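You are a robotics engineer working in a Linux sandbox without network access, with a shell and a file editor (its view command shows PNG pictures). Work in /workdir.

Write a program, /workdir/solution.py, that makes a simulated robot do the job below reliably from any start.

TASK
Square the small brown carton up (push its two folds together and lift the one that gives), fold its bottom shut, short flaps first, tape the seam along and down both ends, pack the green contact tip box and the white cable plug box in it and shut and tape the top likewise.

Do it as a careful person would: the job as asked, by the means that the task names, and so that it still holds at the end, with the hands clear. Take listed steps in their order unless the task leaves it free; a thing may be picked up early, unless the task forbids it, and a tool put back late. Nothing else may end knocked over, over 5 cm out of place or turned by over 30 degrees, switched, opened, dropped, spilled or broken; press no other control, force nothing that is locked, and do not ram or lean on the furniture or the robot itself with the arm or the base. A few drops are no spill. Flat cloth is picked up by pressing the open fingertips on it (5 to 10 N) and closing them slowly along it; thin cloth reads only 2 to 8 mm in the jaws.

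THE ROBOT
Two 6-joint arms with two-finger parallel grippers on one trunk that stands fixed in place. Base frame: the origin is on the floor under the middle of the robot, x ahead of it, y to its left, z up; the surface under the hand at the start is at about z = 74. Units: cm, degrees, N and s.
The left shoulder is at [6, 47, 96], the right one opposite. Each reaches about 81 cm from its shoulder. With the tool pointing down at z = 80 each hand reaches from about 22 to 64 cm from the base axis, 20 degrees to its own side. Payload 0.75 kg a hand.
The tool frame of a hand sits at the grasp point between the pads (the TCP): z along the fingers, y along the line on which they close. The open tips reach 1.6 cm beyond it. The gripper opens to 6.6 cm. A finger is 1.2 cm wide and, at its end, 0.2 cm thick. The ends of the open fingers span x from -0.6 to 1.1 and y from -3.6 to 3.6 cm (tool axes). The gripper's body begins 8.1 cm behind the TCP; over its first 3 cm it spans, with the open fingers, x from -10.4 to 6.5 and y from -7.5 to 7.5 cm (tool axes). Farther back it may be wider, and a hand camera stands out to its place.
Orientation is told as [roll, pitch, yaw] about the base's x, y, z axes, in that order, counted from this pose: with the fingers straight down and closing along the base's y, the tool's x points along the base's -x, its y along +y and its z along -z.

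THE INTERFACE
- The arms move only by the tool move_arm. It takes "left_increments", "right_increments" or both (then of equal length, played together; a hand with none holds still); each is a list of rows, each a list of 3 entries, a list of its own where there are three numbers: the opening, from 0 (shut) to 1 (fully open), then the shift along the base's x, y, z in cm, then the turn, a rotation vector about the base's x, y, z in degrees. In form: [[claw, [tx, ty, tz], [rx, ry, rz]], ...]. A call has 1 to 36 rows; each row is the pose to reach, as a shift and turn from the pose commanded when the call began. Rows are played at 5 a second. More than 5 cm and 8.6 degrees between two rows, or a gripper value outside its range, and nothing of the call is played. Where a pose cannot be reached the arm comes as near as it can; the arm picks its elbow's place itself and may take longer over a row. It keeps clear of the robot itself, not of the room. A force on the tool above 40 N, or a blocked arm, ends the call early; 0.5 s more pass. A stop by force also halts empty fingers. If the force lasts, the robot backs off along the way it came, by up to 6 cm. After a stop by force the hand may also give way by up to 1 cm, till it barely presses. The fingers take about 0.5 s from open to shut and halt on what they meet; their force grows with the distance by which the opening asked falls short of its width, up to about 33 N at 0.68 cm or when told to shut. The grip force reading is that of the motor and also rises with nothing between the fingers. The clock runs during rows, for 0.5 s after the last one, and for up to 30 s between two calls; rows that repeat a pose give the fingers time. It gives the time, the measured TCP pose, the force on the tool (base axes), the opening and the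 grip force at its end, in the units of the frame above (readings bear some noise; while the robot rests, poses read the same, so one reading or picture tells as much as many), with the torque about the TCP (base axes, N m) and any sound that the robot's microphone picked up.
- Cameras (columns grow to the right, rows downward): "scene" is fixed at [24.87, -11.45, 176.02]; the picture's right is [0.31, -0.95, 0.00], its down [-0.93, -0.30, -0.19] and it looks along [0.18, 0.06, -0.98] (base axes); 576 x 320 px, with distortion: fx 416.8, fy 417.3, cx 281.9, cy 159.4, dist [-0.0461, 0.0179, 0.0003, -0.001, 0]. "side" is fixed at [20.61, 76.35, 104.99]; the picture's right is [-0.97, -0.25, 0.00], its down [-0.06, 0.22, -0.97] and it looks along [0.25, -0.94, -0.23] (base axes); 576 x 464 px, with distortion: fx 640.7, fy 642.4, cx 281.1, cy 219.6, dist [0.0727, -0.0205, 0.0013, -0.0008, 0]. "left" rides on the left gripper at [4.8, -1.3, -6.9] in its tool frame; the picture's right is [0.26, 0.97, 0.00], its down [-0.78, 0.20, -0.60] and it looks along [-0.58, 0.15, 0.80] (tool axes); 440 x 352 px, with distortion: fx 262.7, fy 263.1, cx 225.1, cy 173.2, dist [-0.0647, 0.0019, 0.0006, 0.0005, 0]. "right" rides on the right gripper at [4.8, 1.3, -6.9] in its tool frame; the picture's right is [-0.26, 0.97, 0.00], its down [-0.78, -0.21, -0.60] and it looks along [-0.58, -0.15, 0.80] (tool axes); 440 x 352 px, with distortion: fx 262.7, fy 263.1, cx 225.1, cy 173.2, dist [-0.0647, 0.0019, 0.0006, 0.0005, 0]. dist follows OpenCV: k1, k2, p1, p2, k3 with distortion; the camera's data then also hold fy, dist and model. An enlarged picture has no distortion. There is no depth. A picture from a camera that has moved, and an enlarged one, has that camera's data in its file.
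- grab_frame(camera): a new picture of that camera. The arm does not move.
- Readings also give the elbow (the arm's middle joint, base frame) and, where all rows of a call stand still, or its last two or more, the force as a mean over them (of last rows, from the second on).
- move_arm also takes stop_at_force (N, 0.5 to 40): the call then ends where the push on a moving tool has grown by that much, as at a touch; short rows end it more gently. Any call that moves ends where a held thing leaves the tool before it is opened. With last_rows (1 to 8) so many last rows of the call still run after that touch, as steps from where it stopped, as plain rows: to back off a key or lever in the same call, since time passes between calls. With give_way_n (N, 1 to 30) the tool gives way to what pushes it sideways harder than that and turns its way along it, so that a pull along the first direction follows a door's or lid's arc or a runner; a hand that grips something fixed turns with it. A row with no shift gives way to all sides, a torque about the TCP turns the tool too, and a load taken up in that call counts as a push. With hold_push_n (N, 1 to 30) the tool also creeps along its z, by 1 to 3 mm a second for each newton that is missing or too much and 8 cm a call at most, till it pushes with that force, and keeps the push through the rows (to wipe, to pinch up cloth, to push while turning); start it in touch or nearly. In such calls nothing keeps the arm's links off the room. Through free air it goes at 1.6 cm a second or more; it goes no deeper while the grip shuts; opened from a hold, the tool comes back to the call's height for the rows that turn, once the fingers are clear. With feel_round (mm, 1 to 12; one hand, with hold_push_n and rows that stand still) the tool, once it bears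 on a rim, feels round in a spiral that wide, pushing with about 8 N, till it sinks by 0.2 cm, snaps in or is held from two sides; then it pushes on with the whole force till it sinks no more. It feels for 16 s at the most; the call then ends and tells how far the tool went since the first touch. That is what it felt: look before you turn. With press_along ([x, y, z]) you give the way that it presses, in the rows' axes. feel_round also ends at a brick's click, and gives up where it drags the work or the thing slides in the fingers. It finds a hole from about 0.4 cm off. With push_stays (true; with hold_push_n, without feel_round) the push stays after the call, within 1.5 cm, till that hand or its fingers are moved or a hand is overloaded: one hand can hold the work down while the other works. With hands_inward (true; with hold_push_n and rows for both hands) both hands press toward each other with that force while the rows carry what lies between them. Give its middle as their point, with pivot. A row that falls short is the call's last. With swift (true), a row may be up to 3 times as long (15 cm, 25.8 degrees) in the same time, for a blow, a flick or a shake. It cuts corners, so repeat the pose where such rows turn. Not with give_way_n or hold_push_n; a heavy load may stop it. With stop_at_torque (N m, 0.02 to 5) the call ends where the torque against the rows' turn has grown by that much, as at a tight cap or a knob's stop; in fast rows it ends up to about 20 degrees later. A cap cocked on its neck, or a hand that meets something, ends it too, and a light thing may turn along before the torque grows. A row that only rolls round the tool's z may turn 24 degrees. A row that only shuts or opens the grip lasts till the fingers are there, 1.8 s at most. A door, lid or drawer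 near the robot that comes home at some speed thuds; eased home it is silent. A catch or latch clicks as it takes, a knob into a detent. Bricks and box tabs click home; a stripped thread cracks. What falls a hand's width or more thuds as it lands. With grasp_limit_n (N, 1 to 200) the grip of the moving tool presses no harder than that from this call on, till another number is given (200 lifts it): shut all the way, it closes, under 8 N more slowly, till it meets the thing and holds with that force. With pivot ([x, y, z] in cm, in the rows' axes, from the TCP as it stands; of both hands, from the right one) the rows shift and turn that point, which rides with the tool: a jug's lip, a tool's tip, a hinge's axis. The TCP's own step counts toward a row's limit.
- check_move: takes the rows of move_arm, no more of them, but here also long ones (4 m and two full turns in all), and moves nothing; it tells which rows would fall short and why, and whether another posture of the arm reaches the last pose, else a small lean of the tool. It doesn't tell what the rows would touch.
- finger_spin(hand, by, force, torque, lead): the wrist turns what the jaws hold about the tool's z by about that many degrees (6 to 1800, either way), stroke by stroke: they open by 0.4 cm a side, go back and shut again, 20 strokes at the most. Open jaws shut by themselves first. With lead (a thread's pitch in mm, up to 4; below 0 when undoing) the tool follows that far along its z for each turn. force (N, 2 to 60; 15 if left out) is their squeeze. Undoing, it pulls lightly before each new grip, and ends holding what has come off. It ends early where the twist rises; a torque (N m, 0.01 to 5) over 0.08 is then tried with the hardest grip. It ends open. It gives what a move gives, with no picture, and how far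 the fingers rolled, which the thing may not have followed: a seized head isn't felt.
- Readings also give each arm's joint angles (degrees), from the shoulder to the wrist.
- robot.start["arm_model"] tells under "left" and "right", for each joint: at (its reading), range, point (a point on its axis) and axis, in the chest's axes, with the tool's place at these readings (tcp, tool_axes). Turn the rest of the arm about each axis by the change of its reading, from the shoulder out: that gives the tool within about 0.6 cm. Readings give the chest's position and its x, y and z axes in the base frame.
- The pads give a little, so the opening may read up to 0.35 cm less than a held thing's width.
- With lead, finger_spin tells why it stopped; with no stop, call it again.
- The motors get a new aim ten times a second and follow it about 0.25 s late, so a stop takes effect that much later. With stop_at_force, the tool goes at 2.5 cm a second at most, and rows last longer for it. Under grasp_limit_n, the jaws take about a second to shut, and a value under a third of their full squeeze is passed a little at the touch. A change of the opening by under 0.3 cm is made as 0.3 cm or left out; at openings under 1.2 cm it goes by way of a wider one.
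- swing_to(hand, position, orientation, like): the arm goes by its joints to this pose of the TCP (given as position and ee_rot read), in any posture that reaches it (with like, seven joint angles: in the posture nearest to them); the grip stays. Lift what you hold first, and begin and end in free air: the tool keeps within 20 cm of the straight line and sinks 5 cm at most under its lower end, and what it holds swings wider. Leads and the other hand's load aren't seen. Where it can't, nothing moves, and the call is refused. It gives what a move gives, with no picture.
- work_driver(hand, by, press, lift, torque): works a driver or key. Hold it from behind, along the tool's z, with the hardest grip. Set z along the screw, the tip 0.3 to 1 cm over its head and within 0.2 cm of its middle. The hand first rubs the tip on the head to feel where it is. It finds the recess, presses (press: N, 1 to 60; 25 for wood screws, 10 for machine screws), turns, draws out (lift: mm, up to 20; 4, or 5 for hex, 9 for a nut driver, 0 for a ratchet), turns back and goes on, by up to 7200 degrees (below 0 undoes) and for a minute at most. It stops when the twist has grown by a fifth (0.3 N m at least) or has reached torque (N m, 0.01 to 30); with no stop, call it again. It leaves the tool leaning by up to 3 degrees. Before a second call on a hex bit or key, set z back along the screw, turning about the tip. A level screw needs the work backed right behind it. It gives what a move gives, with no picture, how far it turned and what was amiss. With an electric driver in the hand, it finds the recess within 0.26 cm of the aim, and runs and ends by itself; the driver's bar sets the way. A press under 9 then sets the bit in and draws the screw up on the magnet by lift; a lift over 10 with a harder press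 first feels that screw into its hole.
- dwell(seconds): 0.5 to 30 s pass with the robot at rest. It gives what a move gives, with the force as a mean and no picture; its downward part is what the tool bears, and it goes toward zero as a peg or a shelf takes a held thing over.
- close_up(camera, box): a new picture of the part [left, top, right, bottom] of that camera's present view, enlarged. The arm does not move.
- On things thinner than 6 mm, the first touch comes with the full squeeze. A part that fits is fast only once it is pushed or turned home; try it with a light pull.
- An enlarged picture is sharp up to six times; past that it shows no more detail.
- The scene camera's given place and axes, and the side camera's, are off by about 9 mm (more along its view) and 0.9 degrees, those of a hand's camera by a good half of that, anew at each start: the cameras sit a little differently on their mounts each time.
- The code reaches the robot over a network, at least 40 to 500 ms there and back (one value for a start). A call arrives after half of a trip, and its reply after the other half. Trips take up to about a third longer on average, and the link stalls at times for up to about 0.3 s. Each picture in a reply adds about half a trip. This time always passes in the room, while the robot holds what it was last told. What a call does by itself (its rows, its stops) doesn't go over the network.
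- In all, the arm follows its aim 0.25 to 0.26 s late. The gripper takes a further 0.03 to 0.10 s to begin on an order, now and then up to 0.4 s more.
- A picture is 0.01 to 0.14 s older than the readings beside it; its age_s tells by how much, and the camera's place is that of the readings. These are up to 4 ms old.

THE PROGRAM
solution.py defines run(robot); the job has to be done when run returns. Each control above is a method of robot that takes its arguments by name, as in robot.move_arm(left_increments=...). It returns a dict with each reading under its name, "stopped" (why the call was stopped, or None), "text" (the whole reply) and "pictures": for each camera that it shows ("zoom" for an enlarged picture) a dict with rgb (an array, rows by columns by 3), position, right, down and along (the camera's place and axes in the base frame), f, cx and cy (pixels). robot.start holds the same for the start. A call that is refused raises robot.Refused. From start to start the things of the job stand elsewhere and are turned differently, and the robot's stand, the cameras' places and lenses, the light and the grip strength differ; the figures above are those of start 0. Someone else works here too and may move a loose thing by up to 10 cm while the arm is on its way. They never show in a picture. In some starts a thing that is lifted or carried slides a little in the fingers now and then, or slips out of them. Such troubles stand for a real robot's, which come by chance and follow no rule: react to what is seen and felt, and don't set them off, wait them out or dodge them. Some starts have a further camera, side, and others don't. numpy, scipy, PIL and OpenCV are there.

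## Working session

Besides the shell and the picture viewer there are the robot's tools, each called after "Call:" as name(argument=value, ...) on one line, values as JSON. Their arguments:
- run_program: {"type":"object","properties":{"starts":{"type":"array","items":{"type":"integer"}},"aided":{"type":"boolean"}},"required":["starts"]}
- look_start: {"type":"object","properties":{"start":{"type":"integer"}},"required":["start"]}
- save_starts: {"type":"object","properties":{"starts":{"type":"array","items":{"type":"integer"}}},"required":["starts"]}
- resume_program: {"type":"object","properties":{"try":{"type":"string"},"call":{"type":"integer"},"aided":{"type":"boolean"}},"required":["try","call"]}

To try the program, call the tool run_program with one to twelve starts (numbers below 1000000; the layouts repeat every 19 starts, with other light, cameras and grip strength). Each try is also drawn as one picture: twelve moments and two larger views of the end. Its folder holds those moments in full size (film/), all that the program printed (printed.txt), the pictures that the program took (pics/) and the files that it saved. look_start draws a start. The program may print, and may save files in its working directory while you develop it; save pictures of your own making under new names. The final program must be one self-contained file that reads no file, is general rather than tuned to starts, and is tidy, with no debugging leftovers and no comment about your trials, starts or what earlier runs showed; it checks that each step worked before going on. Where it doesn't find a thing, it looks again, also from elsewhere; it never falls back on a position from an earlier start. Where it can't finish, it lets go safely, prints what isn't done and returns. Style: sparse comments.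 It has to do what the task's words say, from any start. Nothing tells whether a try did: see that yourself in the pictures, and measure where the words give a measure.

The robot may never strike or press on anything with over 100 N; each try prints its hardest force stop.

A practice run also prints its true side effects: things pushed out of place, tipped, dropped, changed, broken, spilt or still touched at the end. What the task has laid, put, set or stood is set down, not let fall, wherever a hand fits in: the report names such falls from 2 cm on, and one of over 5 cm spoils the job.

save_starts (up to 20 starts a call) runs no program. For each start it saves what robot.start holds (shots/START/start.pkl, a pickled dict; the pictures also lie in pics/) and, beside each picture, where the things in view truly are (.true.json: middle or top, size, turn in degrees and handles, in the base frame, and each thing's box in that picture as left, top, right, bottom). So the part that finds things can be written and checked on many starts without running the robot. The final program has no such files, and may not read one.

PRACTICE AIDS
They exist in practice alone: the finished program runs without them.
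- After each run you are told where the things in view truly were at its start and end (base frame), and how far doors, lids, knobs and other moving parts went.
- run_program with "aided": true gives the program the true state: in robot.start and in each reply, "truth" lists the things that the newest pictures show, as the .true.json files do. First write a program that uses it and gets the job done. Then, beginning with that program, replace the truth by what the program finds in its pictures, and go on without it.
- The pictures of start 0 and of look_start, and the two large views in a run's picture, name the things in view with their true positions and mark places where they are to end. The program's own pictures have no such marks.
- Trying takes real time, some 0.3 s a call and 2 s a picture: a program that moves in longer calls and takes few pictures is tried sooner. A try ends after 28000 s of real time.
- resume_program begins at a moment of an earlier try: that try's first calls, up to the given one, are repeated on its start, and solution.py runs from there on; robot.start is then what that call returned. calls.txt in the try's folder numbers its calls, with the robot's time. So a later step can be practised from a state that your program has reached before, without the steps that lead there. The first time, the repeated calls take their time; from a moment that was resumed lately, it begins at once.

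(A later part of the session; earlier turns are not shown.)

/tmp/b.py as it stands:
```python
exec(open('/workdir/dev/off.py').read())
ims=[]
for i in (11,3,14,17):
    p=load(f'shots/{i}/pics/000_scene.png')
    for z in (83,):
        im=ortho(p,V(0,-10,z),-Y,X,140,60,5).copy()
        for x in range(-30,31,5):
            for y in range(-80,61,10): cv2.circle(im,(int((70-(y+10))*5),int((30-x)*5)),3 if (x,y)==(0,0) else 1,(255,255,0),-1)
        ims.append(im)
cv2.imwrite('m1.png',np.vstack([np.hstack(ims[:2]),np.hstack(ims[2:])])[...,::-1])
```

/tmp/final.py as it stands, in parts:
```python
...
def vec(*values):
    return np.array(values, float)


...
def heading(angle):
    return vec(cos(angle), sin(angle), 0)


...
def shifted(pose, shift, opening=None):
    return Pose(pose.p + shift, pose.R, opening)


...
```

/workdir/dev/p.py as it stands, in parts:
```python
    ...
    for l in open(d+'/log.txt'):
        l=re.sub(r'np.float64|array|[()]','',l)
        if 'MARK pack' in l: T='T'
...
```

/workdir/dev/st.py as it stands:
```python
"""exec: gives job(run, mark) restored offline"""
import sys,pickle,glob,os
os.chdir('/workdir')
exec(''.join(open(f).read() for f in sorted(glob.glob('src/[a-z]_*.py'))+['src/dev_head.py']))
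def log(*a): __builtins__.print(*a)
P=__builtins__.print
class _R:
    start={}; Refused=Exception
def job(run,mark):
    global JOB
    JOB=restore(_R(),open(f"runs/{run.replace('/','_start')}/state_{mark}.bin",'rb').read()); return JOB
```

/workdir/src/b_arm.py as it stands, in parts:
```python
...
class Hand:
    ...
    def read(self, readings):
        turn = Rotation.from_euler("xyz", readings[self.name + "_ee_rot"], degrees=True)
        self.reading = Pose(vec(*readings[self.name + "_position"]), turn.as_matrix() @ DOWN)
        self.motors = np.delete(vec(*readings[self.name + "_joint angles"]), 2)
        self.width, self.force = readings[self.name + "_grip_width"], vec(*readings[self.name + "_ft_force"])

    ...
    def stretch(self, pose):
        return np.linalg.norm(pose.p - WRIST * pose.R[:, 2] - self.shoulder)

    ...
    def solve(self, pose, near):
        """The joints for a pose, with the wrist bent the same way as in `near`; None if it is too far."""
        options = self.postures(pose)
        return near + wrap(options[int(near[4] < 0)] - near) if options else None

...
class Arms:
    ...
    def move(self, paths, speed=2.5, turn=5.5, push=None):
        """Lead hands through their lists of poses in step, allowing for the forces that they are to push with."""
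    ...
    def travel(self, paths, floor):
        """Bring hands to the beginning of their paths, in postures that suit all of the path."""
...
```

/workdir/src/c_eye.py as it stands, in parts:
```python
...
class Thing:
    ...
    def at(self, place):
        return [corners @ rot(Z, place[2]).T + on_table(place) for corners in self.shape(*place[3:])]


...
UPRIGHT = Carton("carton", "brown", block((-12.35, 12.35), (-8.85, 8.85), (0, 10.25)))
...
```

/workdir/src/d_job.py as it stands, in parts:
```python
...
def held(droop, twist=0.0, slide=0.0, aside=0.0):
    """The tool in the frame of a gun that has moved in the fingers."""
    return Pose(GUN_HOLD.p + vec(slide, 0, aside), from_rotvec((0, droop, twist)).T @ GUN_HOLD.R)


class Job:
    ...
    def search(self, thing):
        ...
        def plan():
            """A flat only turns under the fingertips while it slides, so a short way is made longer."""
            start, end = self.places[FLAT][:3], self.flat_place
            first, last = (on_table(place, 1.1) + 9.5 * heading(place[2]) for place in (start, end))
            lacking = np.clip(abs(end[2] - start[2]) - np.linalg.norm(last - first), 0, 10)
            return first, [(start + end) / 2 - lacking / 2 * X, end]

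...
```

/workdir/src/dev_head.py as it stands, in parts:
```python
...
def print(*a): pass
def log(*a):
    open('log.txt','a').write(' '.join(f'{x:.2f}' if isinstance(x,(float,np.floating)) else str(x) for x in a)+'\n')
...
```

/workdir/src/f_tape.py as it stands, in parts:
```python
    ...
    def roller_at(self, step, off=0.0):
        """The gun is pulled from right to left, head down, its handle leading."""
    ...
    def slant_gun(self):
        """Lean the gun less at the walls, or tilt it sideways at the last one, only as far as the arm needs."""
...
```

```bash
cd /workdir; awk '/MARK shut_flapsT/{f=1} f' runs/101_start39/log.txt | grep -v "see .* tape\|gun lies" | sed 's/W[0-9.]* //; s/[a-z]*B:[0-9]* *//g; s/(the readings.*one//; s/np.float64//g' | cut -c1-190 | head -64
```

```text
MARK shut_flapsT 592
   603 gun l[ 0.59  0.45 -0.31] r[0.34 0.27 0.07] backT:90 c:[41.2, -18.6, 79.2] y131.0 t90 frontT:90 leftT:90 rightT:90
  see 605 carto 1 [ 47.9 -12.8 -49.5  -1.2  90.   90.   90.   90. ] [ 0.1  0.1 -0.5]
  tilt (-30, 65, 4) 8.75
  hold [12.14 -0.71 -0.37  0.31] [0.24 0.96 0.21 0.04] 0.84
  hold [12.8  -0.5  -0.11  0.12] [0.19 0.33 0.13 0.04] 0.80
  tilt (-30, 63, 8) 8.07
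  >> 613 heard: rip | stopped in row 5 (right hand): the arm was blocked; the commanded pose is now the measured one
  stoplag right 4 5 [0.23 0.61 9.3 ] [ 66.06 -33.64  88.45] [ -1.  53.  50.  49.  73. -39.]
  RETRY the arm was stopped: stopped in row 5 (right hand): the arm was blocked; the commanded pose is now the measured one tape>lay_tape>bring_gun>move>_play2>play
  >> 614 right hand out of reach, approached as far as the arm can: row 7 (row 7: the arm is stretched; short by 0.8 cm and 0.0 degrees) | heard: snap
  see 628 carto 1 [ 47.8 -12.8 -49.4  -1.2  90.   90.   90.   90. ] [ 0.1  0.1 -0.4]
   639 gun l[ 0.35  0.48 -0.11] r[0.35 0.16 0.04] backT:88 c:[41.0, -18.6, 79.2] y131.0 t90 frontT:90 leftT:90 rightT:90
  see 641 carto 1 [ 47.8 -12.8 -49.4  -1.2  90.   90.   90.   90. ] [ 0.2  0.2 -0.4]
  tilt (-30, 65, 4) 8.74
  hold [11.46 -0.29 -0.47  0.28] [0.23 0.98 0.22 0.04] 0.68
  hold [12.31 -0.03 -0.44 -0.01] [0.24 0.34 0.13 0.06] 0.73
  tilt (-30, 63, 8) 7.44
  >> 649 stopped in row 5 (right hand): the arm was blocked; the commanded pose is now the measured one
  stoplag right 4 5 [0.33 0.38 8.47] [ 66.07 -33.41  89.55] [ -1.  52.  50.  49.  73. -39.]
  RETRY the arm was stopped: stopped in row 5 (right hand): the arm was blocked; the commanded pose is now the measured one tape>lay_tape>bring_gun>move>_play2>play
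  see 663 carto 1 [ 47.8 -12.8 -49.4  -1.1  90.   90.   90.   90. ] [ 0.2  0.1 -0.4]
   672 gun l[ 0.32  0.29 -0.07] r[ 0.17  0.02 -0.17] backT:87 c:[41.0, -18.6, 79.2] y131.0 t90 frontT:88 leftT:90 rightT:90
  see 674 carto 1 [ 47.8 -12.8 -49.4  -1.   90.   90.   90.   90. ] [ 0.2  0.1 -0.4]
  tilt (-30, 65, 0) 5.35
  hold [10.15 -0.14 -0.73  0.06] [0.24 0.98 0.23 0.05] 0.62
  hold [10.95 -0.2  -0.63 -0.17] [0.2  0.35 0.13 0.05] 0.79
  tilt (-30, 63, 8) 8.94
  >> 682 heard: rip | stopped in row 5 (right hand): the arm was blocked; the commanded pose is now the measured one
  stoplag right 4 5 [0.34 0.52 9.69] [ 66.21 -33.56  88.52] [ -1.  53.  52.  51.  72. -40.]
  RETRY the arm was stopped: stopped in row 5 (right hand): the arm was blocked; the commanded pose is now the measured one tape>lay_tape>bring_gun>move>_play2>play
  >> 683 right hand out of reach, approached as far as the arm can: row 8 (row 8: the arm is stretched; short by 0.8 cm and 0.0 degrees) | heard: snap
  see 697 carto 1 [ 47.6 -12.8 -49.3  -1.   90.   90.   90.   90. ] [ 0.2  0.1 -0.3]
   706 gun l[ 0.13  0.34 -0.21] r[ 0.28  0.22 -0.13] backT:89 c:[40.9, -18.6, 79.2] y131.0 t90 frontT:90 leftT:90 rightT:90
  see 708 carto 1 [ 47.6 -12.8 -49.3  -0.9  90.   90.   90.   90. ] [ 0.2  0.1 -0.3]
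  tilt (-30, 65, 0) 5.30
  hold [10.53 -0.34 -0.65  0.13] [0.23 0.97 0.22 0.04] 0.69
  hold [11.25 -0.21 -0.58 -0.1 ] [0.19 0.34 0.14 0.04] 0.75
  tilt (-30, 63, 8) 9.72
  >> 716 stopped in row 5 (right hand): the arm was blocked; the commanded pose is now the measured one
  stoplag right 4 5 [0.31 0.47 9.13] [ 66.06 -33.45  89.04] [ -1.  52.  52.  50.  72. -40.]
  RETRY the arm was stopped: stopped in row 5 (right hand): the arm was blocked; the commanded pose is now the measured one tape>lay_tape>bring_gun>move>_play2>play
  >> 717 right hand out of reach, approached as far as the arm can: row 8 (row 8: the arm is stretched; short by 1.2 cm and 0.0 degrees)
  see 731 carto 1 [ 47.6 -12.8 -49.3  -1.   90.   90.   90.   90. ] [ 0.2  0.1 -0.3]
   742 gun l[0.22 0.11 0.03] r[ 0.4  -0.    0.31] backT:86 c:[40.9, -18.6, 79.2] y131.0 t90 frontT:88 leftT:90 rightT:90
  see 744 carto 1 [ 47.6 -12.8 -49.3  -0.9  90.   90.   90.   90. ] [ 0.2  0.1 -0.3]
  tilt (-30, 65, 0) 5.90
  hold [13.3  -0.38 -0.31  0.52] [0.24 0.97 0.22 0.04] 0.65
  hold [14.01 -0.35 -0.26  0.29] [0.21 0.35 0.13 0.05] 0.82
  tilt (-30, 63, 8) 6.43
  >> 752 heard: rip | stopped in row 5 (right hand): the arm was blocked; the commanded pose is now the measured one
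  stoplag right 4 5 [0.26 0.75 9.78] [ 65.73 -33.8   88.08] [ -1.  54.  49.  48.  75. -38.]
  RETRY the arm was stopped: stopped in row 5 (right hand): the arm was blocked; the commanded pose is now the measured one tape>lay_tape>bring_gun>move>_play2>play
  >> 753 right hand out of reach, approached as far as the arm can: row 6 (row 6: the arm is stretched; short by 1.0 cm and 0.0 degrees) | heard: snap
  see 765 carto 1 [ 47.5 -12.7 -49.4  -1.   90.   90.   90.   90. ] [ 0.2  0.1 -0.4]
   774 gun l[ 0.02  0.25 -0.12] r[ 0.2   0.07 -0.07] backT:89 c:[40.7, -18.5, 79.2] y131.0 t90 frontT:90 leftT:90 rightT:90
  see 776 carto 1 [ 47.4 -12.7 -49.5  -1.1  90.   90.   90.   90. ] [ 0.2  0.1 -0.5]
  tilt (-30, 65, 4) 8.55
  hold [10.62 -0.31 -0.53  0.1 ] [0.23 0.98 0.22 0.04] 0.73
  hold [11.34 -0.61 -0.42 -0.14] [0.2  0.34 0.12 0.05] 0.71
  tilt (-30, 63, 8) 9.35
   785 (19, -3.5) roller [15.3 -0.3 -5. ] dev [-1. 12.  0.] e [-0.1  0.1 -1. ] w 2.19 c [ 47.3 -12.8 131. ] lag [0.1 0.3 4.2]
   788 (15.5, -4.1) roller [15.8  0.  -4.4] dev [ 1. 11.  0.] e [ 0.1 -0.1 -0.1] w 2.19 c [ 47.3 -12.8 131. ] lag [ 0.2 -0.   3.6]
  >> 789 heard: rip
```

```bash
cd /workdir; awk '/MARK shut_flaps /{f=1} f' runs/101_start41/log.txt | grep -v "see .* tape\|gun lies" | sed 's/W[0-9.]* //; s/[a-z]*[BT]:[0-9]* *//g; s/(the readings.*one//; s/np.float64//g' | cut -c1-190 | head -58
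```

```text
MARK shut_flaps 428
   439 gun l[-0.18 -0.31 -0.28] r[ 0.45 -0.19  0.43] c:[53.7, -7.3, 87.6] y132.0 t90 
  see 441 carto 1 [ 47.5 -12.9 -48.3   1.3  90.   90.   90.   90. ] [ 0.4  0.  -0.3]
  tilt (-20, 65, 4) 7.83
  hold [ 4.4  -0.54  0.08  0.62] [0.24 0.16 0.08 0.05] 0.83
  hold [ 4.56 -0.44  0.07  0.59] [0.24 0.12 0.07 0.05] 0.87
  tilt (-30, 65, 0) 10.78
  >> 449 stopped in row 5 (right hand): the arm was blocked; the commanded pose is now the measured one
  stoplag right 4 5 [-1.07  0.77  9.77] [ 66.53 -33.76  96.22] [ -2.  45.  52.  54.  72. -39.]
  RETRY the arm was stopped: stopped in row 5 (right hand): the arm was blocked; the commanded pose is now the measured one tape>lay_tape>bring_gun>move>_play2>play
  >> 450 right hand out of reach, approached as far as the arm can: row 4 (row 4: the arm is stretched; short by 0.3 cm and 0.0 degrees)
  >> 451 right hand out of reach, approached as far as the arm can: row 3 (row 3: the arm is stretched; short by 1.1 cm and 0.0 degrees)
  >> 452 right hand out of reach, approached as far as the arm can: row 1 (row 1: the arm is stretched; short by 2.0 cm and 1.0 degrees)
  >> 453 right hand out of reach, approached as far as the arm can: row 2 (row 2: the arm is stretched; short by 3.4 cm and 2.0 degrees) | stopped in row 3 (right hand): the arm was blocked;
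  stoplag right 2 21 [-5.77  0.53 11.4 ] [ 65.27 -33.75 108.83] [ -2.  52.  14.  50.  96. -12.]
  stoplag left 2 21 [-0.33  0.04 -2.79] [44.72 -9.8  94.73] [ 59.  41.  64. -21.  25.  23.]
  RETRY the arm was stopped: stopped in row 3 (right hand): the arm was blocked; the commanded pose is now the measured one return_gun>put_gun_back>_travel2>travel>move>_play2>play
  >> 454 stopped in row 5 (right hand): the arm was blocked; the commanded pose is now the measured one
  stoplag right 4 25 [-5.09  0.41  9.75] [ 64.63 -33.77 108.67] [ -2.  50.  18.  50.  96. -11.]
  stoplag left 4 25 [-0.05  0.31 -2.65] [44.94 -9.78 94.88] [ 59.  41.  63. -21.  26.  23.]
  RETRY the arm was stopped: stopped in row 5 (right hand): the arm was blocked; the commanded pose is now the measured one return_gun>put_gun_back>_travel2>travel>move>_play2>play
  >> 455 stopped in row 6 (right hand): the arm was blocked; the commanded pose is now the measured one
  stoplag right 5 25 [-6.02  0.39 12.14] [ 63.84 -33.81 107.51] [ -2.  49.  21.  50.  98. -10.]
  stoplag left 5 25 [-0.3   0.47 -2.65] [44.59 -9.85 94.81] [ 59.  41.  64. -21.  26.  24.]
  RETRY the arm was stopped: stopped in row 6 (right hand): the arm was blocked; the commanded pose is now the measured one return_gun>put_gun_back>_travel2>travel>move>_play2>play
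  see 467 carto 1 [ 47.6 -12.9 -48.3   1.3  90.   90.   90.   90. ] [ 0.4  0.1 -0.3]
   478 gun l[ 0.38  0.25 -0.2 ] r[ 0.21 -0.13  0.1 ] c:[53.7, -7.3, 87.6] y132.0 t90 
  see 480 carto 1 [ 47.5 -12.9 -48.3   1.2  90.   90.   90.   90. ] [ 0.4  0.1 -0.3]
  tilt (-20, 65, 4) 7.50
  hold [ 3.97 -0.4  -0.07  0.39] [0.24 0.16 0.08 0.05] 0.83
  hold [ 4.59 -0.44 -0.07  0.24] [0.3  0.12 0.07 0.06] 0.90
  tilt (-30, 65, 0) 8.35
  >> 488 stopped in row 5 (right hand): the arm was blocked; the commanded pose is now the measured one
  stoplag right 4 5 [-1.37  0.96 10.55] [ 67.14 -33.72  95.6 ] [ -2.  48.  49.  54.  74. -38.]
  RETRY the arm was stopped: stopped in row 5 (right hand): the arm was blocked; the commanded pose is now the measured one tape>lay_tape>bring_gun>move>_play2>play
  >> 489 right hand out of reach, approached as far as the arm can: row 6 (row 6: the arm is stretched; short by 1.0 cm and 0.0 degrees)
  >> 490 right hand out of reach, approached as far as the arm can: row 2 (row 2: the arm is stretched; short by 1.1 cm and 0.0 degrees)
  see 502 carto 1 [ 47.5 -12.9 -48.4   1.3  90.   90.   90.   90. ] [ 0.3  0.1 -0.4]
   513 gun l[ 0.16 -0.1   0.11] r[ 0.52 -0.05  0.54] c:[53.8, -7.3, 87.6] y132.0 t90 
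  see 515 carto 1 [ 47.5 -12.9 -48.2   1.3  90.   90.   90.   90. ] [ 0.3  0.1 -0.2]
  tilt (-20, 65, 4) 8.04
  hold [ 0.48 -0.5   0.28  0.73] [0.29 0.16 0.07 0.05] 0.81
  hold [ 1.5  -0.52  0.26  0.54] [0.22 0.12 0.08 0.04] 0.83
  tilt (-30, 65, 0) 18.92
   524 (19, -3.5) roller [15.7 -0.1 -5.1] dev [-0.  2.  1.] e [ 0.1  0.1 -1.1] w 2.17 c [ 47.2 -13.  132. ] lag [-0.4  0.3  4.4]
   527 (15.5, -4.1) roller [15.9  0.3 -3.7] dev [1. 2. 0.] e [ 0.1 -0.   0.4] w 2.17 c [ 47.2 -13.  132. ] lag [-0.5  0.   4.3]
   529 (13.5, -4.1, 0, array([0., 0., 0.])) roller [13.9  0.1 -3.4] dev [-0.  1.  1.] e [-0.1  0.7  0.6] w 2.18 c [ 46.8 -12.3 133. ] lag [-0.9  0.8  4. ]
   531 (13.5, -4.1, (0.9), array([-0.2, -0.2, -0.4])) roller [13.9 -0.3 -3.9] dev [-0.  2.  1.] e [-0.2  0.6  0.6] w 2.17 c [ 46.2 -11.7 133. ] lag [-0.8  0.9  4. ]
   533 (13.5, -4.1, (1.5), array([-0.3, -0.2, -0.6])) roller [14.  -0.3 -4. ] dev [-0.  1.  1.] e [-0.1  0.8  0.6] w 2.17 c [ 45.8 -11.2 133. ] lag [-0.9  0.7  4. ]
  RETRY the roller has left the seam tape>lay_tape>roll
  >> 535 stopped in row 8 (right hand): the arm was blocked; the commanded pose is now the measured one
  stoplag right 7 26 [-3.52 -1.59  9.72] [ 65.93 -36.5  110.77] [ -5.  45.  25.  52.  89. -20.]
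  RETRY the arm was stopped: stopped in row 8 (right hand): the arm was blocked; the commanded pose is now the measured one return_gun>put_gun_back>_travel2>travel>move>_play2>play
  see 547 carto 1 [ 46.2 -11.3 -46.6   1.4  90.   90.   90.   90. ] [ 0.4 -0.1  0.4]
   558 gun l[-0.39  0.19 -0.07] r[ 0.26 -0.09  0.25] c:[52.3, -5.4, 87.6] y133.0 t90 
  see 560 carto 1 [ 46.2 -11.3 -46.6   1.5  90.   90.   90.   90. ] [ 0.4 -0.1  0.4]
  tilt (-20, 63, 8) 14.25
  hold [ 4.45 -0.72 -0.23  0.51] [0.24 0.17 0.09 0.05] 0.82
```

```bash
cd /workdir; for s in 38 39 41 42 45 47 49 50 51 52 54 55; do python3 - $s <<'E'
import re,sys,numpy as np
s=sys.argv[1]; L=[]
for l in open(f'runs/101_start{s}/log.txt'):
    m=re.search(r'^\s+(\d+) \((.*?), (.*?)[,)].* lag \[(.*)\]',l)
    if m: v=np.array(m[4].split(),float); L.append((round(np.linalg.norm(v),1),m[1],re.sub(r'np.float64\(|\)','',m[2])[:5],re.sub(r'np.float64\(|\)','',m[3])[:4]))
    if '  lay' in l: e=l.split()[1]
print(s,e,[' '.join(map(str,x)) for x in sorted(L)[::-1][:6]])
E
done; grep -h "stoplag" runs/101_start*/log.txt | cut -c1-120
```

```text
38 26.67 ['4.1 351 -13.5 -0.1', '4.1 313 13.5 -0.7', '3.9 311 13.5 -2.4', '3.8 782 -13.5 -0.1', '3.8 675 -13.5 -0.1', '3.8 673 -13.5 -0.1']
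39 36.57 ['4.7 796 13.5 -0.7', '4.7 792 13.5 -2.4', '4.5 836 -13.5 -0.1', '4.5 357 -13.5 -0.1', '4.3 318 13.5 -2.4', '4.2 842 -19 5']
41 36.67 ['4.8 651 -13.5 -0.1', '4.7 611 13.5 -2.4', '4.6 613 13.5 -0.7', '4.6 605 15.5 -4.1', '4.5 657 -19 5', '4.5 607 13.5 -4.1']
42 26.00 ['4.0 319 13.5 -0.7', '3.9 317 13.5 -2.4', '3.8 367 -13.5 -0.1', '3.7 666 -13.5 -0.1', '3.7 628 13.5 -0.7', '3.6 626 13.5 -2.4']
45 26.33 ['3.9 661 13.5 -0.7', '3.9 659 13.5 -2.4', '3.9 399 -13.5 -0.1', '3.9 357 13.5 -0.7', '3.8 771 13.5 -0.7', '3.8 769 13.5 -2.4']
47 30.67 ['4.2 633 13.5 -0.7', '4.1 671 -13.5 -0.1', '4.1 631 13.5 -2.4', '4.0 325 13.5 -0.7', '3.9 366 -13.5 -0.1', '3.9 323 13.5 -2.4']
49 21.00 ['4.0 352 -13.5 -0.1', '3.7 310 13.5 -0.7', '3.7 308 13.5 -2.4', '3.5 360 -13.5 -3.7', '3.3 362 -19 5', '3.3 301 19 -3.5']
50 26.67 ['4.1 357 -13.5 -0.1', '3.9 667 -13.5 -0.1', '3.8 671 -13.5 -1.9', '3.7 367 -19 5', '3.7 365 -13.5 -3.7', '3.7 363 -13.5 -3.7']
51 26.00 ['3.9 366 -13.5 -0.1', '3.6 320 13.5 -0.7', '3.6 318 13.5 -2.4', '3.5 633 13.5 -0.7', '3.4 671 -13.5 -0.1', '3.4 629 13.5 -2.4']
52 31.00 ['4.3 378 -13.5 -0.1', '4.2 682 -13.5 -0.1', '4.2 646 13.5 -0.7', '4.2 341 13.5 -0.7', '4.2 339 13.5 -2.4', '4.1 644 13.5 -2.4']
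54 19.67 ['4.0 374 -13.5 -0.1', '3.9 674 -13.5 -0.1', '3.9 326 13.5 -0.7', '3.8 634 13.5 -2.4', '3.8 324 13.5 -2.4', '3.8 320 15.5 -4.1']
55 31.33 ['4.3 346 13.5 -2.4', '4.2 389 -13.5 -0.1', '4.1 698 -13.5 -0.1', '4.1 653 13.5 -0.7', '4.1 651 13.5 -2.4', '3.9 647 15.5 -4.1']
  stoplag right 4 5 [0.23 0.61 9.3 ] [ 66.06 -33.64  88.45] [ -1.  53.  50.  49.  73. -39.]
  stoplag right 4 5 [0.33 0.38 8.47] [ 66.07 -33.41  89.55] [ -1.  52.  50.  49.  73. -39.]
  stoplag right 4 5 [0.34 0.52 9.69] [ 66.21 -33.56  88.52] [ -1.  53.  52.  51.  72. -40.]
  stoplag right 4 5 [0.31 0.47 9.13] [ 66.06 -33.45  89.04] [ -1.  52.  52.  50.  72. -40.]
  stoplag right 4 5 [0.26 0.75 9.78] [ 65.73 -33.8   88.08] [ -1.  54.  49.  48.  75. -38.]
  stoplag left 1 2 [-1.87  2.93 -7.09] [50.4   3.98 79.98] [ 42.  58.  47.  10.  64. -55.]
  stoplag left 1 2 [-2.79  1.53 -7.45] [50.58  4.33 80.17] [ 41.  58.  47.  10.  65. -55.]
  stoplag left 1 2 [-3.17  1.   -6.91] [50.74  4.59 80.08] [ 41.  58.  47.   9.  64. -55.]
  stoplag right 4 5 [-1.07  0.77  9.77] [ 66.53 -33.76  96.22] [ -2.  45.  52.  54.  72. -39.]
  stoplag right 2 21 [-5.77  0.53 11.4 ] [ 65.27 -33.75 108.83] [ -2.  52.  14.  50.  96. -12.]
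  stoplag left 2 21 [-0.33  0.04 -2.79] [44.72 -9.8  94.73] [ 59.  41.  64. -21.  25.  23.]
  stoplag right 4 25 [-5.09  0.41  9.75] [ 64.63 -33.77 108.67] [ -2.  50.  18.  50.  96. -11.]
  stoplag left 4 25 [-0.05  0.31 -2.65] [44.94 -9.78 94.88] [ 59.  41.  63. -21.  26.  23.]
  stoplag right 5 25 [-6.02  0.39 12.14] [ 63.84 -33.81 107.51] [ -2.  49.  21.  50.  98. -10.]
  stoplag left 5 25 [-0.3   0.47 -2.65] [44.59 -9.85 94.81] [ 59.  41.  64. -21.  26.  24.]
  stoplag right 4 5 [-1.37  0.96 10.55] [ 67.14 -33.72  95.6 ] [ -2.  48.  49.  54.  74. -38.]
  stoplag right 7 26 [-3.52 -1.59  9.72] [ 65.93 -36.5  110.77] [ -5.  45.  25.  52.  89. -20.]
  stoplag right 4 5 [-0.94  0.57 10.46] [ 66.1  -31.24  95.81] [  0.  47.  50.  53.  74. -37.]
  stoplag right 3 24 [-4.99  0.33 14.7 ] [ 64.9  -31.33 102.86] [  0.  51.  26.  49.  92. -17.]
  stoplag left 3 24 [-0.43  0.45 -3.45] [44.72 -9.82 94.87] [ 59.  41.  64. -21.  25.  23.]
  stoplag left 5 7 [-0.15  2.54 -8.54] [51.23  2.33 87.4 ] [ 45.  39.  78.   3.  21. -54.]
  stoplag left 22 27 [ 0.21  0.44 -0.15] [32.08 -8.94 86.61] [ 59.  47. 100. -19. -58.  82.]
```

```bash
cd /workdir; cat dev/b.py; cat > /tmp/exp.py <<'E'

def lagtest(self):
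    h=self.right; self.places[UPRIGHT]=vec(47.7,-12.9,-48,0,90,90,90,90); self.carton=UPRIGHT; self.tape_place=vec(47.7,-12.9,-48); self.gun_slant=(-30,65,0)
    base=self.roller_at((15.5,-4.1,-30)); base=shifted(base,8*Z)
    self.arms.travel({h:[shifted(base,-10*X),base]},95)
    for dx in (-10,-7,-5,-3,-1.5,0,1.5):
        for kind in ('up','hold','in'):
            p=shifted(base,dx*X)
            try:
                self.arms.move({h:[shifted(p,-2*Z if kind!='in' else 3.5*heading(-48)-2*X)]*2})
                if kind=='up': self.arms.move({h:[p]*2},0.2)
                elif kind=='hold': self.arms.move({h:[p]*10},2)
                else: self.arms.move({h:[shifted(p,-2*X)]*2},1.0)
                log('  test',dx,kind,(h.command.p-h.reading.p).round(1),(h.at.p-h.goal.p).round(1),(h.solve(h.command,h.motors)-h.motors).round(1),h.force)
            except Trouble as t: log('  test',dx,kind,t)
Job.lagtest=lagtest
E
cp src/dev_head.py /tmp/dev_head.bak; cat /tmp/exp.py >> src/dev_head.py; python3 dev/b.py 'survey,take_gun(),lagtest()'
```

```text
#!/usr/bin/env python3
"""b.py 'steps' | 'steps@run:mark' ...  ('...' in steps = the rest of the job); -m also dry-runs"""
import sys,base64,glob,os,subprocess
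os.chdir('/workdir')

exec(open('dev/order.py').read())
args=[a for a in sys.argv[1:] if a!='-m']
head=''.join(open(f).read() for f in sorted(glob.glob('src/[a-z]_*.py'))+['src/dev_head.py']+glob.glob('/tmp/extra.py'))
def expand(steps,mark):
    o=[]; i=NAMES.index(mark)+1 if mark else 0
    for s in steps.split():
        if s=='...': o+=ALL[i:]
        elif s.startswith('..'): j=NAMES.index(s[2:])+1; o+=ALL[i:j]; i=j
        else: o.append(s)
    return o
plans=[]
for a in args:
    steps,_,at=a.partition('@'); state=None; st=0; mark=None
    if at:
        run,mark=at.split(':'); d=glob.glob('runs/'+run.replace('/','_start'))[0]; state=base64.b64encode(open(f'{d}/state_{mark}.bin','rb').read())
        print('resume',d[5:],[l for l in open(d+'/log.txt') if l.startswith('MARK '+mark+' ')][-1].split()[2]); st=int(d.split('start')[1])
    plans.append((expand(steps,mark if mark in NAMES else None),state,st))
if '-m' in sys.argv:
    for p in plans:
        open('solution.py','w').write(head+f'PLANS = {[p[:2]]}\n')
        out=subprocess.run(['python3','dev/mock.py',str(p[2]%19)],capture_output=True,text=True); L=[l[:220] for l in (out.stdout+out.stderr).splitlines() if l and not l.startswith(('  ','MARK'))]
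        print('\n'.join(L[:3]+L[3:][-6:]))
open('solution.py','w').write(head+f'PLANS = {[p[:2] for p in plans]}\n'); subprocess.run(['python3','-m','py_compile','solution.py'])
```

```bash
cd /workdir; python3 dev/b.py 'survey take_gun() lagtest()'; tail -1 solution.py; cp /tmp/dev_head.bak src/dev_head.py
```

```text
PLANS = [(['survey', 'take_gun()', 'lagtest()'], None)]
```

Call:
run_program(starts=[39], aided=true)

```text
start 39: the program ran to its end; ended at 254 s after 103 calls; force stops 1, the hardest at 40 N; side effects: sp gun is still touched; picture: runs/102_start39/film.png
truly, at the start (base frame, cm): green contact tip box middle [46.7, 13.8, 75.7], turned 57.0 degrees; small brown carton inside top [44.1, -10.1, 82.8], turned -72.0 degrees; white cable plug box middle [58.4, 14.1, 76.2], turned 93.0 degrees; small brown carton left bottom flap middle [38.7, -8.2, 74.9], turned to 0.0 degrees (shut 90.0, open 0.0); small brown carton front bottom flap middle [39.4, -11.6, 74.2], turned to 0.0 degrees (shut 90.0, open 0.0); small brown carton left wall middle [47.3, -5.4, 74.9], turned to 2.0 degrees (shut 90.0, open 0.0); small brown carton back bottom flap middle [44.5, -27.8, 75.2], turned to 0.0 degrees (shut 90.0, open 0.0); folded orange t-shirt middle [61.0, 46.6, 76.9], turned -89.0 degrees; folded orange t-shirt middle [61.6, 45.8, 74.9], turned -91.0 degrees; small brown carton right bottom flap middle [46.0, -31.0, 74.5], turned to -0.0 degrees (shut 90.0, open 0.0); small brown carton back wall middle [53.5, -25.0, 75.2], turned to 178.0 degrees (shut 90.0, open 0.0)
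truly, at the end (base frame, cm): small brown carton middle [48.3, -8.8, 74.2], turned -72.0 degrees; green contact tip box middle [46.7, 13.8, 75.7], turned 57.0 degrees; small brown carton inside top [44.1, -10.1, 82.8], turned -72.0 degrees; white cable plug box middle [58.4, 14.1, 76.2], turned 93.0 degrees; red tape gun middle [64.9, -33.3, 89.8], turned 136.0 degrees; small brown carton right top flap middle [63.1, -25.6, 74.5], turned to -0.0 degrees (shut 90.0, open 0.0); small brown carton back top flap middle [62.4, -22.1, 75.2], turned to 0.0 degrees (shut 90.0, open 0.0); small brown carton right wall middle [54.6, -28.3, 74.5], turned to 2.0 degrees (shut 90.0, open 0.0); small brown carton back wall middle [53.5, -25.0, 75.2], turned to 178.0 degrees (shut 90.0, open 0.0); small brown carton right bottom flap middle [46.0, -31.0, 74.5], turned to -0.0 degrees (shut 90.0, open 0.0); small brown carton back bottom flap middle [44.5, -27.8, 75.2], turned to 0.0 degrees (shut 90.0, open 0.0); carton leaflet middle [94.1, -20.4, 87.3], turned -87.0 degrees; small brown carton front top flap middle [57.3, -5.9, 74.2], turned to 0.0 degrees (shut 90.0, open 0.0); small brown carton left top flap middle [55.8, -2.7, 74.9], turned to 0.0 degrees (shut 90.0, open 0.0); small brown carton left wall middle [47.3, -5.4, 74.9], turned to 2.0 degrees (shut 90.0, open 0.0); lens cloth middle [86.4, -61.6, 75.7], its own corners [[85.1, -51.6, 74.1], [90.9, -58.2, 74.1], [80.3, -71.4, 74.1], [83.0, -70.2, 76.9]], 20% lying open
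truly, parts that move: small brown carton left bottom flap turns from 90 (shut) to 0 (open) degrees: 0 at the start, 0 to 0 on the way, 0 at the end; small brown carton front bottom flap turns from 90 (shut) to 0 (open) degrees: 0 at the start, 0 to 0 on the way, 0 at the end; small brown carton left wall turns from 90 (shut) to 0 (open) degrees: 2 at the start, 2 to 2 on the way, 2 at the end; small brown carton back bottom flap turns from 90 (shut) to 0 (open) degrees: 0 at the start, 0 to 0 on the way, 0 at the end; small brown carton right bottom flap turns from 90 (shut) to 0 (open) degrees: -0 at the start, -0 to -0 on the way, -0 at the end; small brown carton back wall turns from 90 (shut) to 0 (open) degrees: 178 at the start, 178 to 178 on the way, 178 at the end; small brown carton left top flap turns from 90 (shut) to 0 (open) degrees: 0 at the start, 0 to 0 on the way, 0 at the end; small brown carton front top flap turns from 90 (shut) to 0 (open) degrees: 0 at the start, 0 to 0 on the way, 0 at the end
```

```bash
cd /workdir; grep -v "  see" runs/102_start39/log.txt | sed 's/(the readings.*one//; s/; the commanded.*one//' | cut -c1-170
```

```text
  cal True 15 [-0.79 -0.26  0.16  2.3  -0.41  1.5 ] [ 0.18 -0.07  0.26 -1.12 -1.33 -2.69]
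  gun lies 0 [ 60.15 -54.36 -17.92] None
MARK survey 47
  lay 36.57 [ 48.57  -8.51 -90.  ] [ 47.57 -15.   -68.  ] [ 47.57   3.73 -80.  ]
  gun lies 0 [ 60.22 -54.38 -17.9 ] None
   56 gun l[ 0.09  0.15 -0.55] r[ 0.15  0.06 -0.11] W2.0 c:[48.3, -8.8, 74.2] y-72.0 t0
MARK take_gun 58
  test -10 up [-0.1  0.1  3.5] [-0.1  0.1 -0.5] [-0.  -3.1 -1.2  0.7  0.3  0.6] [ 0.4 -0.3 -7.1]
  test -10 hold [-0.1  0.1  3.2] [-0.   0.2 -0.2] [-0.  -3.1 -0.6  0.7 -0.1 -0. ] [ 0.7  0.5 -7.1]
  test -10 in [-0.3  0.4  2.9] [ 0.  -0.1 -0.5] [ 0.2 -3.  -0.2  1.1 -0.1  0.2] [ 8.5 -0.3 -4.6]
  test -7 up [-0.2  0.3  3.8] [ 0.   0.  -0.5] [ 0.1 -3.2 -1.2  0.6  0.5  0.6] [ 1.1  0.2 -7.2]
  test -7 hold [-0.2  0.1  3.7] [-0.1  0.1 -0.4] [-0.  -3.2 -1.   0.7  0.1  0.3] [ 3.2 -0.2 -6.2]
  test -7 in [-0.3  0.3  3.2] [ 0.   0.1 -0.6] [ 0.1 -3.2 -0.1  1.2 -0.2  0.1] [ 9.2 -0.2 -4.3]
  test -5 up [-0.2  0.1  3.9] [-0.1  0.2 -0.4] [ 0.  -3.2 -1.2  0.3  0.1  0.6] [-0.3 -0.5 -7.7]
  test -5 hold [-0.2  0.2  3.9] [-0.1  0.1 -0.5] [ 0.  -3.1 -1.4  0.7  0.3  0.6] [ 0.5  0.  -7. ]
  test -5 in [-0.3  0.4  3.4] [ 0.   0.  -0.7] [ 0.1 -3.4  0.1  1.3 -0.4 -0.1] [10.4 -0.6 -3.2]
  test -3 up [-0.3  0.2  3.9] [-0.   0.1 -0.3] [ 0.  -3.2 -0.9  0.7  0.1  0.5] [ 1.2 -0.6 -6.9]
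  test -3 hold [-0.4  0.2  4.1] [ 0.   0.1 -0.5] [ 0.  -3.5 -0.7  0.8  0.   0.3] [ 0.7  1.1 -8.1]
  test -3 in [-0.4  0.4  3.7] [ 0.1  0.1 -0.8] [ 0.1 -3.7  0.2  1.2 -0.6  0. ] [ 9.5 -1.1 -3.2]
  test -1.50 up [-0.2  0.3  3.3] [-0.1 -0.   0.1] [ 0.2 -2.7 -0.5  0.8 -0.4  0.2] [-5.1 -0.6 -7.7]
  test -1.50 hold [-0.2  0.2  3.3] [-0.1  0.1  0.1] [ 0.1 -2.7 -0.6  0.7 -0.3  0.4] [-3.3 -0.8 -5.4]
  test -1.50 in [-0.4  0.3  3.9] [ 0.1  0.  -0.9] [ 0.1 -3.7  0.2  1.3 -0.6 -0.2] [10.6 -0.6 -3.5]
  test 0 up [0.  0.2 1.8] [-0.1  0.1 -0. ] [ 0.1 -1.  -1.2  0.6  0.2  0.5] [-12.2  -0.7  -7. ]
  test 0 hold [0.  0.2 1.7] [-0.1  0.1  0.2] [ 0.1 -1.  -0.8  0.7 -0.   0.2] [-10.5   0.3  -6.2]
  test 0 in [-0.4  0.5  4.1] [ 0.1 -0.1 -0.9] [ 0.3 -3.8  0.3  1.4 -0.8 -0.1] [13.   0.3 -2.4]
  test 1.50 up [-0.1  0.2  1.8] [-0.1  0.1  0.1] [ 0.1 -0.7 -1.8  0.4  0.5  0.7] [-13.1  -0.1  -6.6]
  test 1.50 hold [-0.1  0.2  1.8] [-0.1  0.1  0.1] [ 0.1 -0.8 -1.5  0.6  0.3  0.5] [-12.4   0.5  -5.7]
  >> 102 stopped in row 5 (right hand): the force on the tool passed its limit at 40 N 
  stoplag right 4 5 [-1.21  1.09 11.22] [ 66.91 -33.52  94.42] [ -1.  53.  40.  49.  80. -32.]
  test 1.50 in the arm was stopped: stopped in row 5 (right hand): the force on the tool passed its limit at 40 N 
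MARK lagtestT 103
```

```bash
cd /workdir; python3 - <<'E'
exec(open('/workdir/dev/st.py').read())
for run,m,dr in (('101/39','shut_flapsT',12),('101/41','shut_flaps',4),('101/55','shut_flapsT',14),('101/52','shut_flaps',4),('101/38','shut_flaps',10)):
    j=job(run,m); h=j.right; j.gun_hold=held(dr)
    for dx,dyaw in ((0,0),(-2,0),(0,-5),(-2,-4)):
        j.places[j.carton][:3]=j.tape_place+vec(dx,0,dyaw)
        log=lambda *a:None
        path=j.slant_gun()
        P(run,j.places[j.carton][:3].round(),j.gun_slant,round(h.plan(path)[0],1),np.round([h.stretch(p) for p in path],1)[[1,2,3,5,6,7,8,18,19,20,21,22,24,25,26]])
E
```

```text
101/39 [ 48. -13. -48.] (-20, 65, 0) 5.9 [57.1 54.8 53.6 54.6 54.8 50.8 50.  49.  53.3 59.6 59.3 58.7 58.5 58.9 54.8]
101/39 [ 46. -13. -48.] (-30, 65, 0) 6.8 [57.8 55.3 54.  54.8 54.3 49.2 48.4 47.9 52.7 59.4 59.2 58.6 58.4 58.8 54.3]
101/39 [ 48. -13. -53.] (-30, 56, 8) 9.8 [56.6 54.3 53.1 53.9 53.7 49.5 48.7 49.5 53.  59.1 58.7 58.1 57.8 58.3 55.4]
101/39 [ 46. -13. -52.] (-30, 56, 4) 7.5 [55.3 52.9 51.7 52.6 52.4 48.2 47.4 48.4 52.9 59.4 59.  58.4 58.  58.5 54.9]
101/41 [ 48. -13. -48.] (-30, 65, 0) 6.1 [59.5 57.  55.8 57.  57.3 52.9 51.9 50.8 54.6 58.3 57.8 57.3 56.6 58.1 56.7]
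101/41 [ 46. -13. -48.] (-30, 65, 0) 16.6 [57.6 55.1 53.9 55.1 55.6 51.4 50.4 49.8 54.  58.2 57.7 57.1 56.4 58.  56.1]
101/41 [ 48. -13. -53.] (-30, 63, 8) 7.2 [56.5 54.1 53.  54.3 55.  51.5 50.6 51.4 54.8 59.4 58.9 58.3 57.7 58.9 57.5]
101/41 [ 46. -13. -52.] (-30, 63, 8) 13.4 [55.2 52.8 51.7 53.  53.7 50.3 49.3 50.3 53.9 58.6 58.1 57.5 56.9 58.2 56.6]
101/55 [ 42. -15. -48.] (-30, 65, 0) 12.3 [55.4 52.8 51.5 52.4 51.9 46.7 45.9 45.7 51.1 58.3 58.  57.4 57.2 57.6 52.6]
101/55 [ 40. -15. -48.] (-30, 65, 0) 12.2 [53.4 50.9 49.5 50.5 50.1 45.2 44.3 44.7 50.7 58.4 58.1 57.5 57.2 57.6 52.2]
101/55 [ 42. -15. -53.] (-30, 63, 8) 7.4 [52.4 49.9 48.7 49.6 49.5 45.4 44.6 46.3 51.3 59.4 59.1 58.5 58.3 58.4 53.5]
101/55 [ 40. -15. -52.] (-30, 63, 8) 10.1 [51.  48.6 47.3 48.3 48.2 44.1 43.3 45.2 50.5 58.8 58.5 57.9 57.7 57.8 52.7]
101/52 [ 42. -15. -48.] (-30, 65, 0) 25 [54.4 51.8 50.5 51.8 52.4 48.2 47.1 46.9 51.7 56.3 55.8 55.2 54.5 56.  53.8]
101/52 [ 40. -15. -48.] (-30, 65, 0) 25 [52.5 49.9 48.6 50.  50.7 46.8 45.7 46.1 51.3 56.4 55.9 55.3 54.6 56.1 53.5]
101/52 [ 42. -15. -53.] (-30, 65, 0) 7.1 [51.4 49.  47.8 49.2 50.1 47.1 46.1 47.7 53.7 59.4 58.9 58.3 57.6 59.  55.7]
101/52 [ 40. -15. -52.] (-30, 65, 0) 11.7 [50.2 47.7 46.5 47.9 48.9 46.  44.9 46.8 52.9 58.8 58.3 57.7 57.  58.5 55. ]
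101/38 [ 39. -16. -48.] (-30, 65, 0) 21.8 [53.6 51.  49.7 51.1 51.8 47.8 46.7 47.1 52.4 57.6 57.  56.4 55.6 57.2 54.5]
101/38 [ 37. -16. -48.] (-30, 65, 0) 20.3 [51.8 49.2 47.9 49.4 50.2 46.5 45.4 46.3 52.1 57.8 57.2 56.6 55.8 57.4 54.3]
101/38 [ 39. -16. -53.] (-30, 65, 4) 5.3 [50.8 48.3 47.1 48.6 49.7 46.8 45.7 47.8 53.5 59.6 59.1 58.5 57.8 59.2 55.9]
101/38 [ 37. -16. -52.] (-30, 65, 4) 8.7 [49.6 47.  45.8 47.4 48.5 45.7 44.6 46.9 52.9 59.2 58.7 58.  57.4 58.7 55.2]
```

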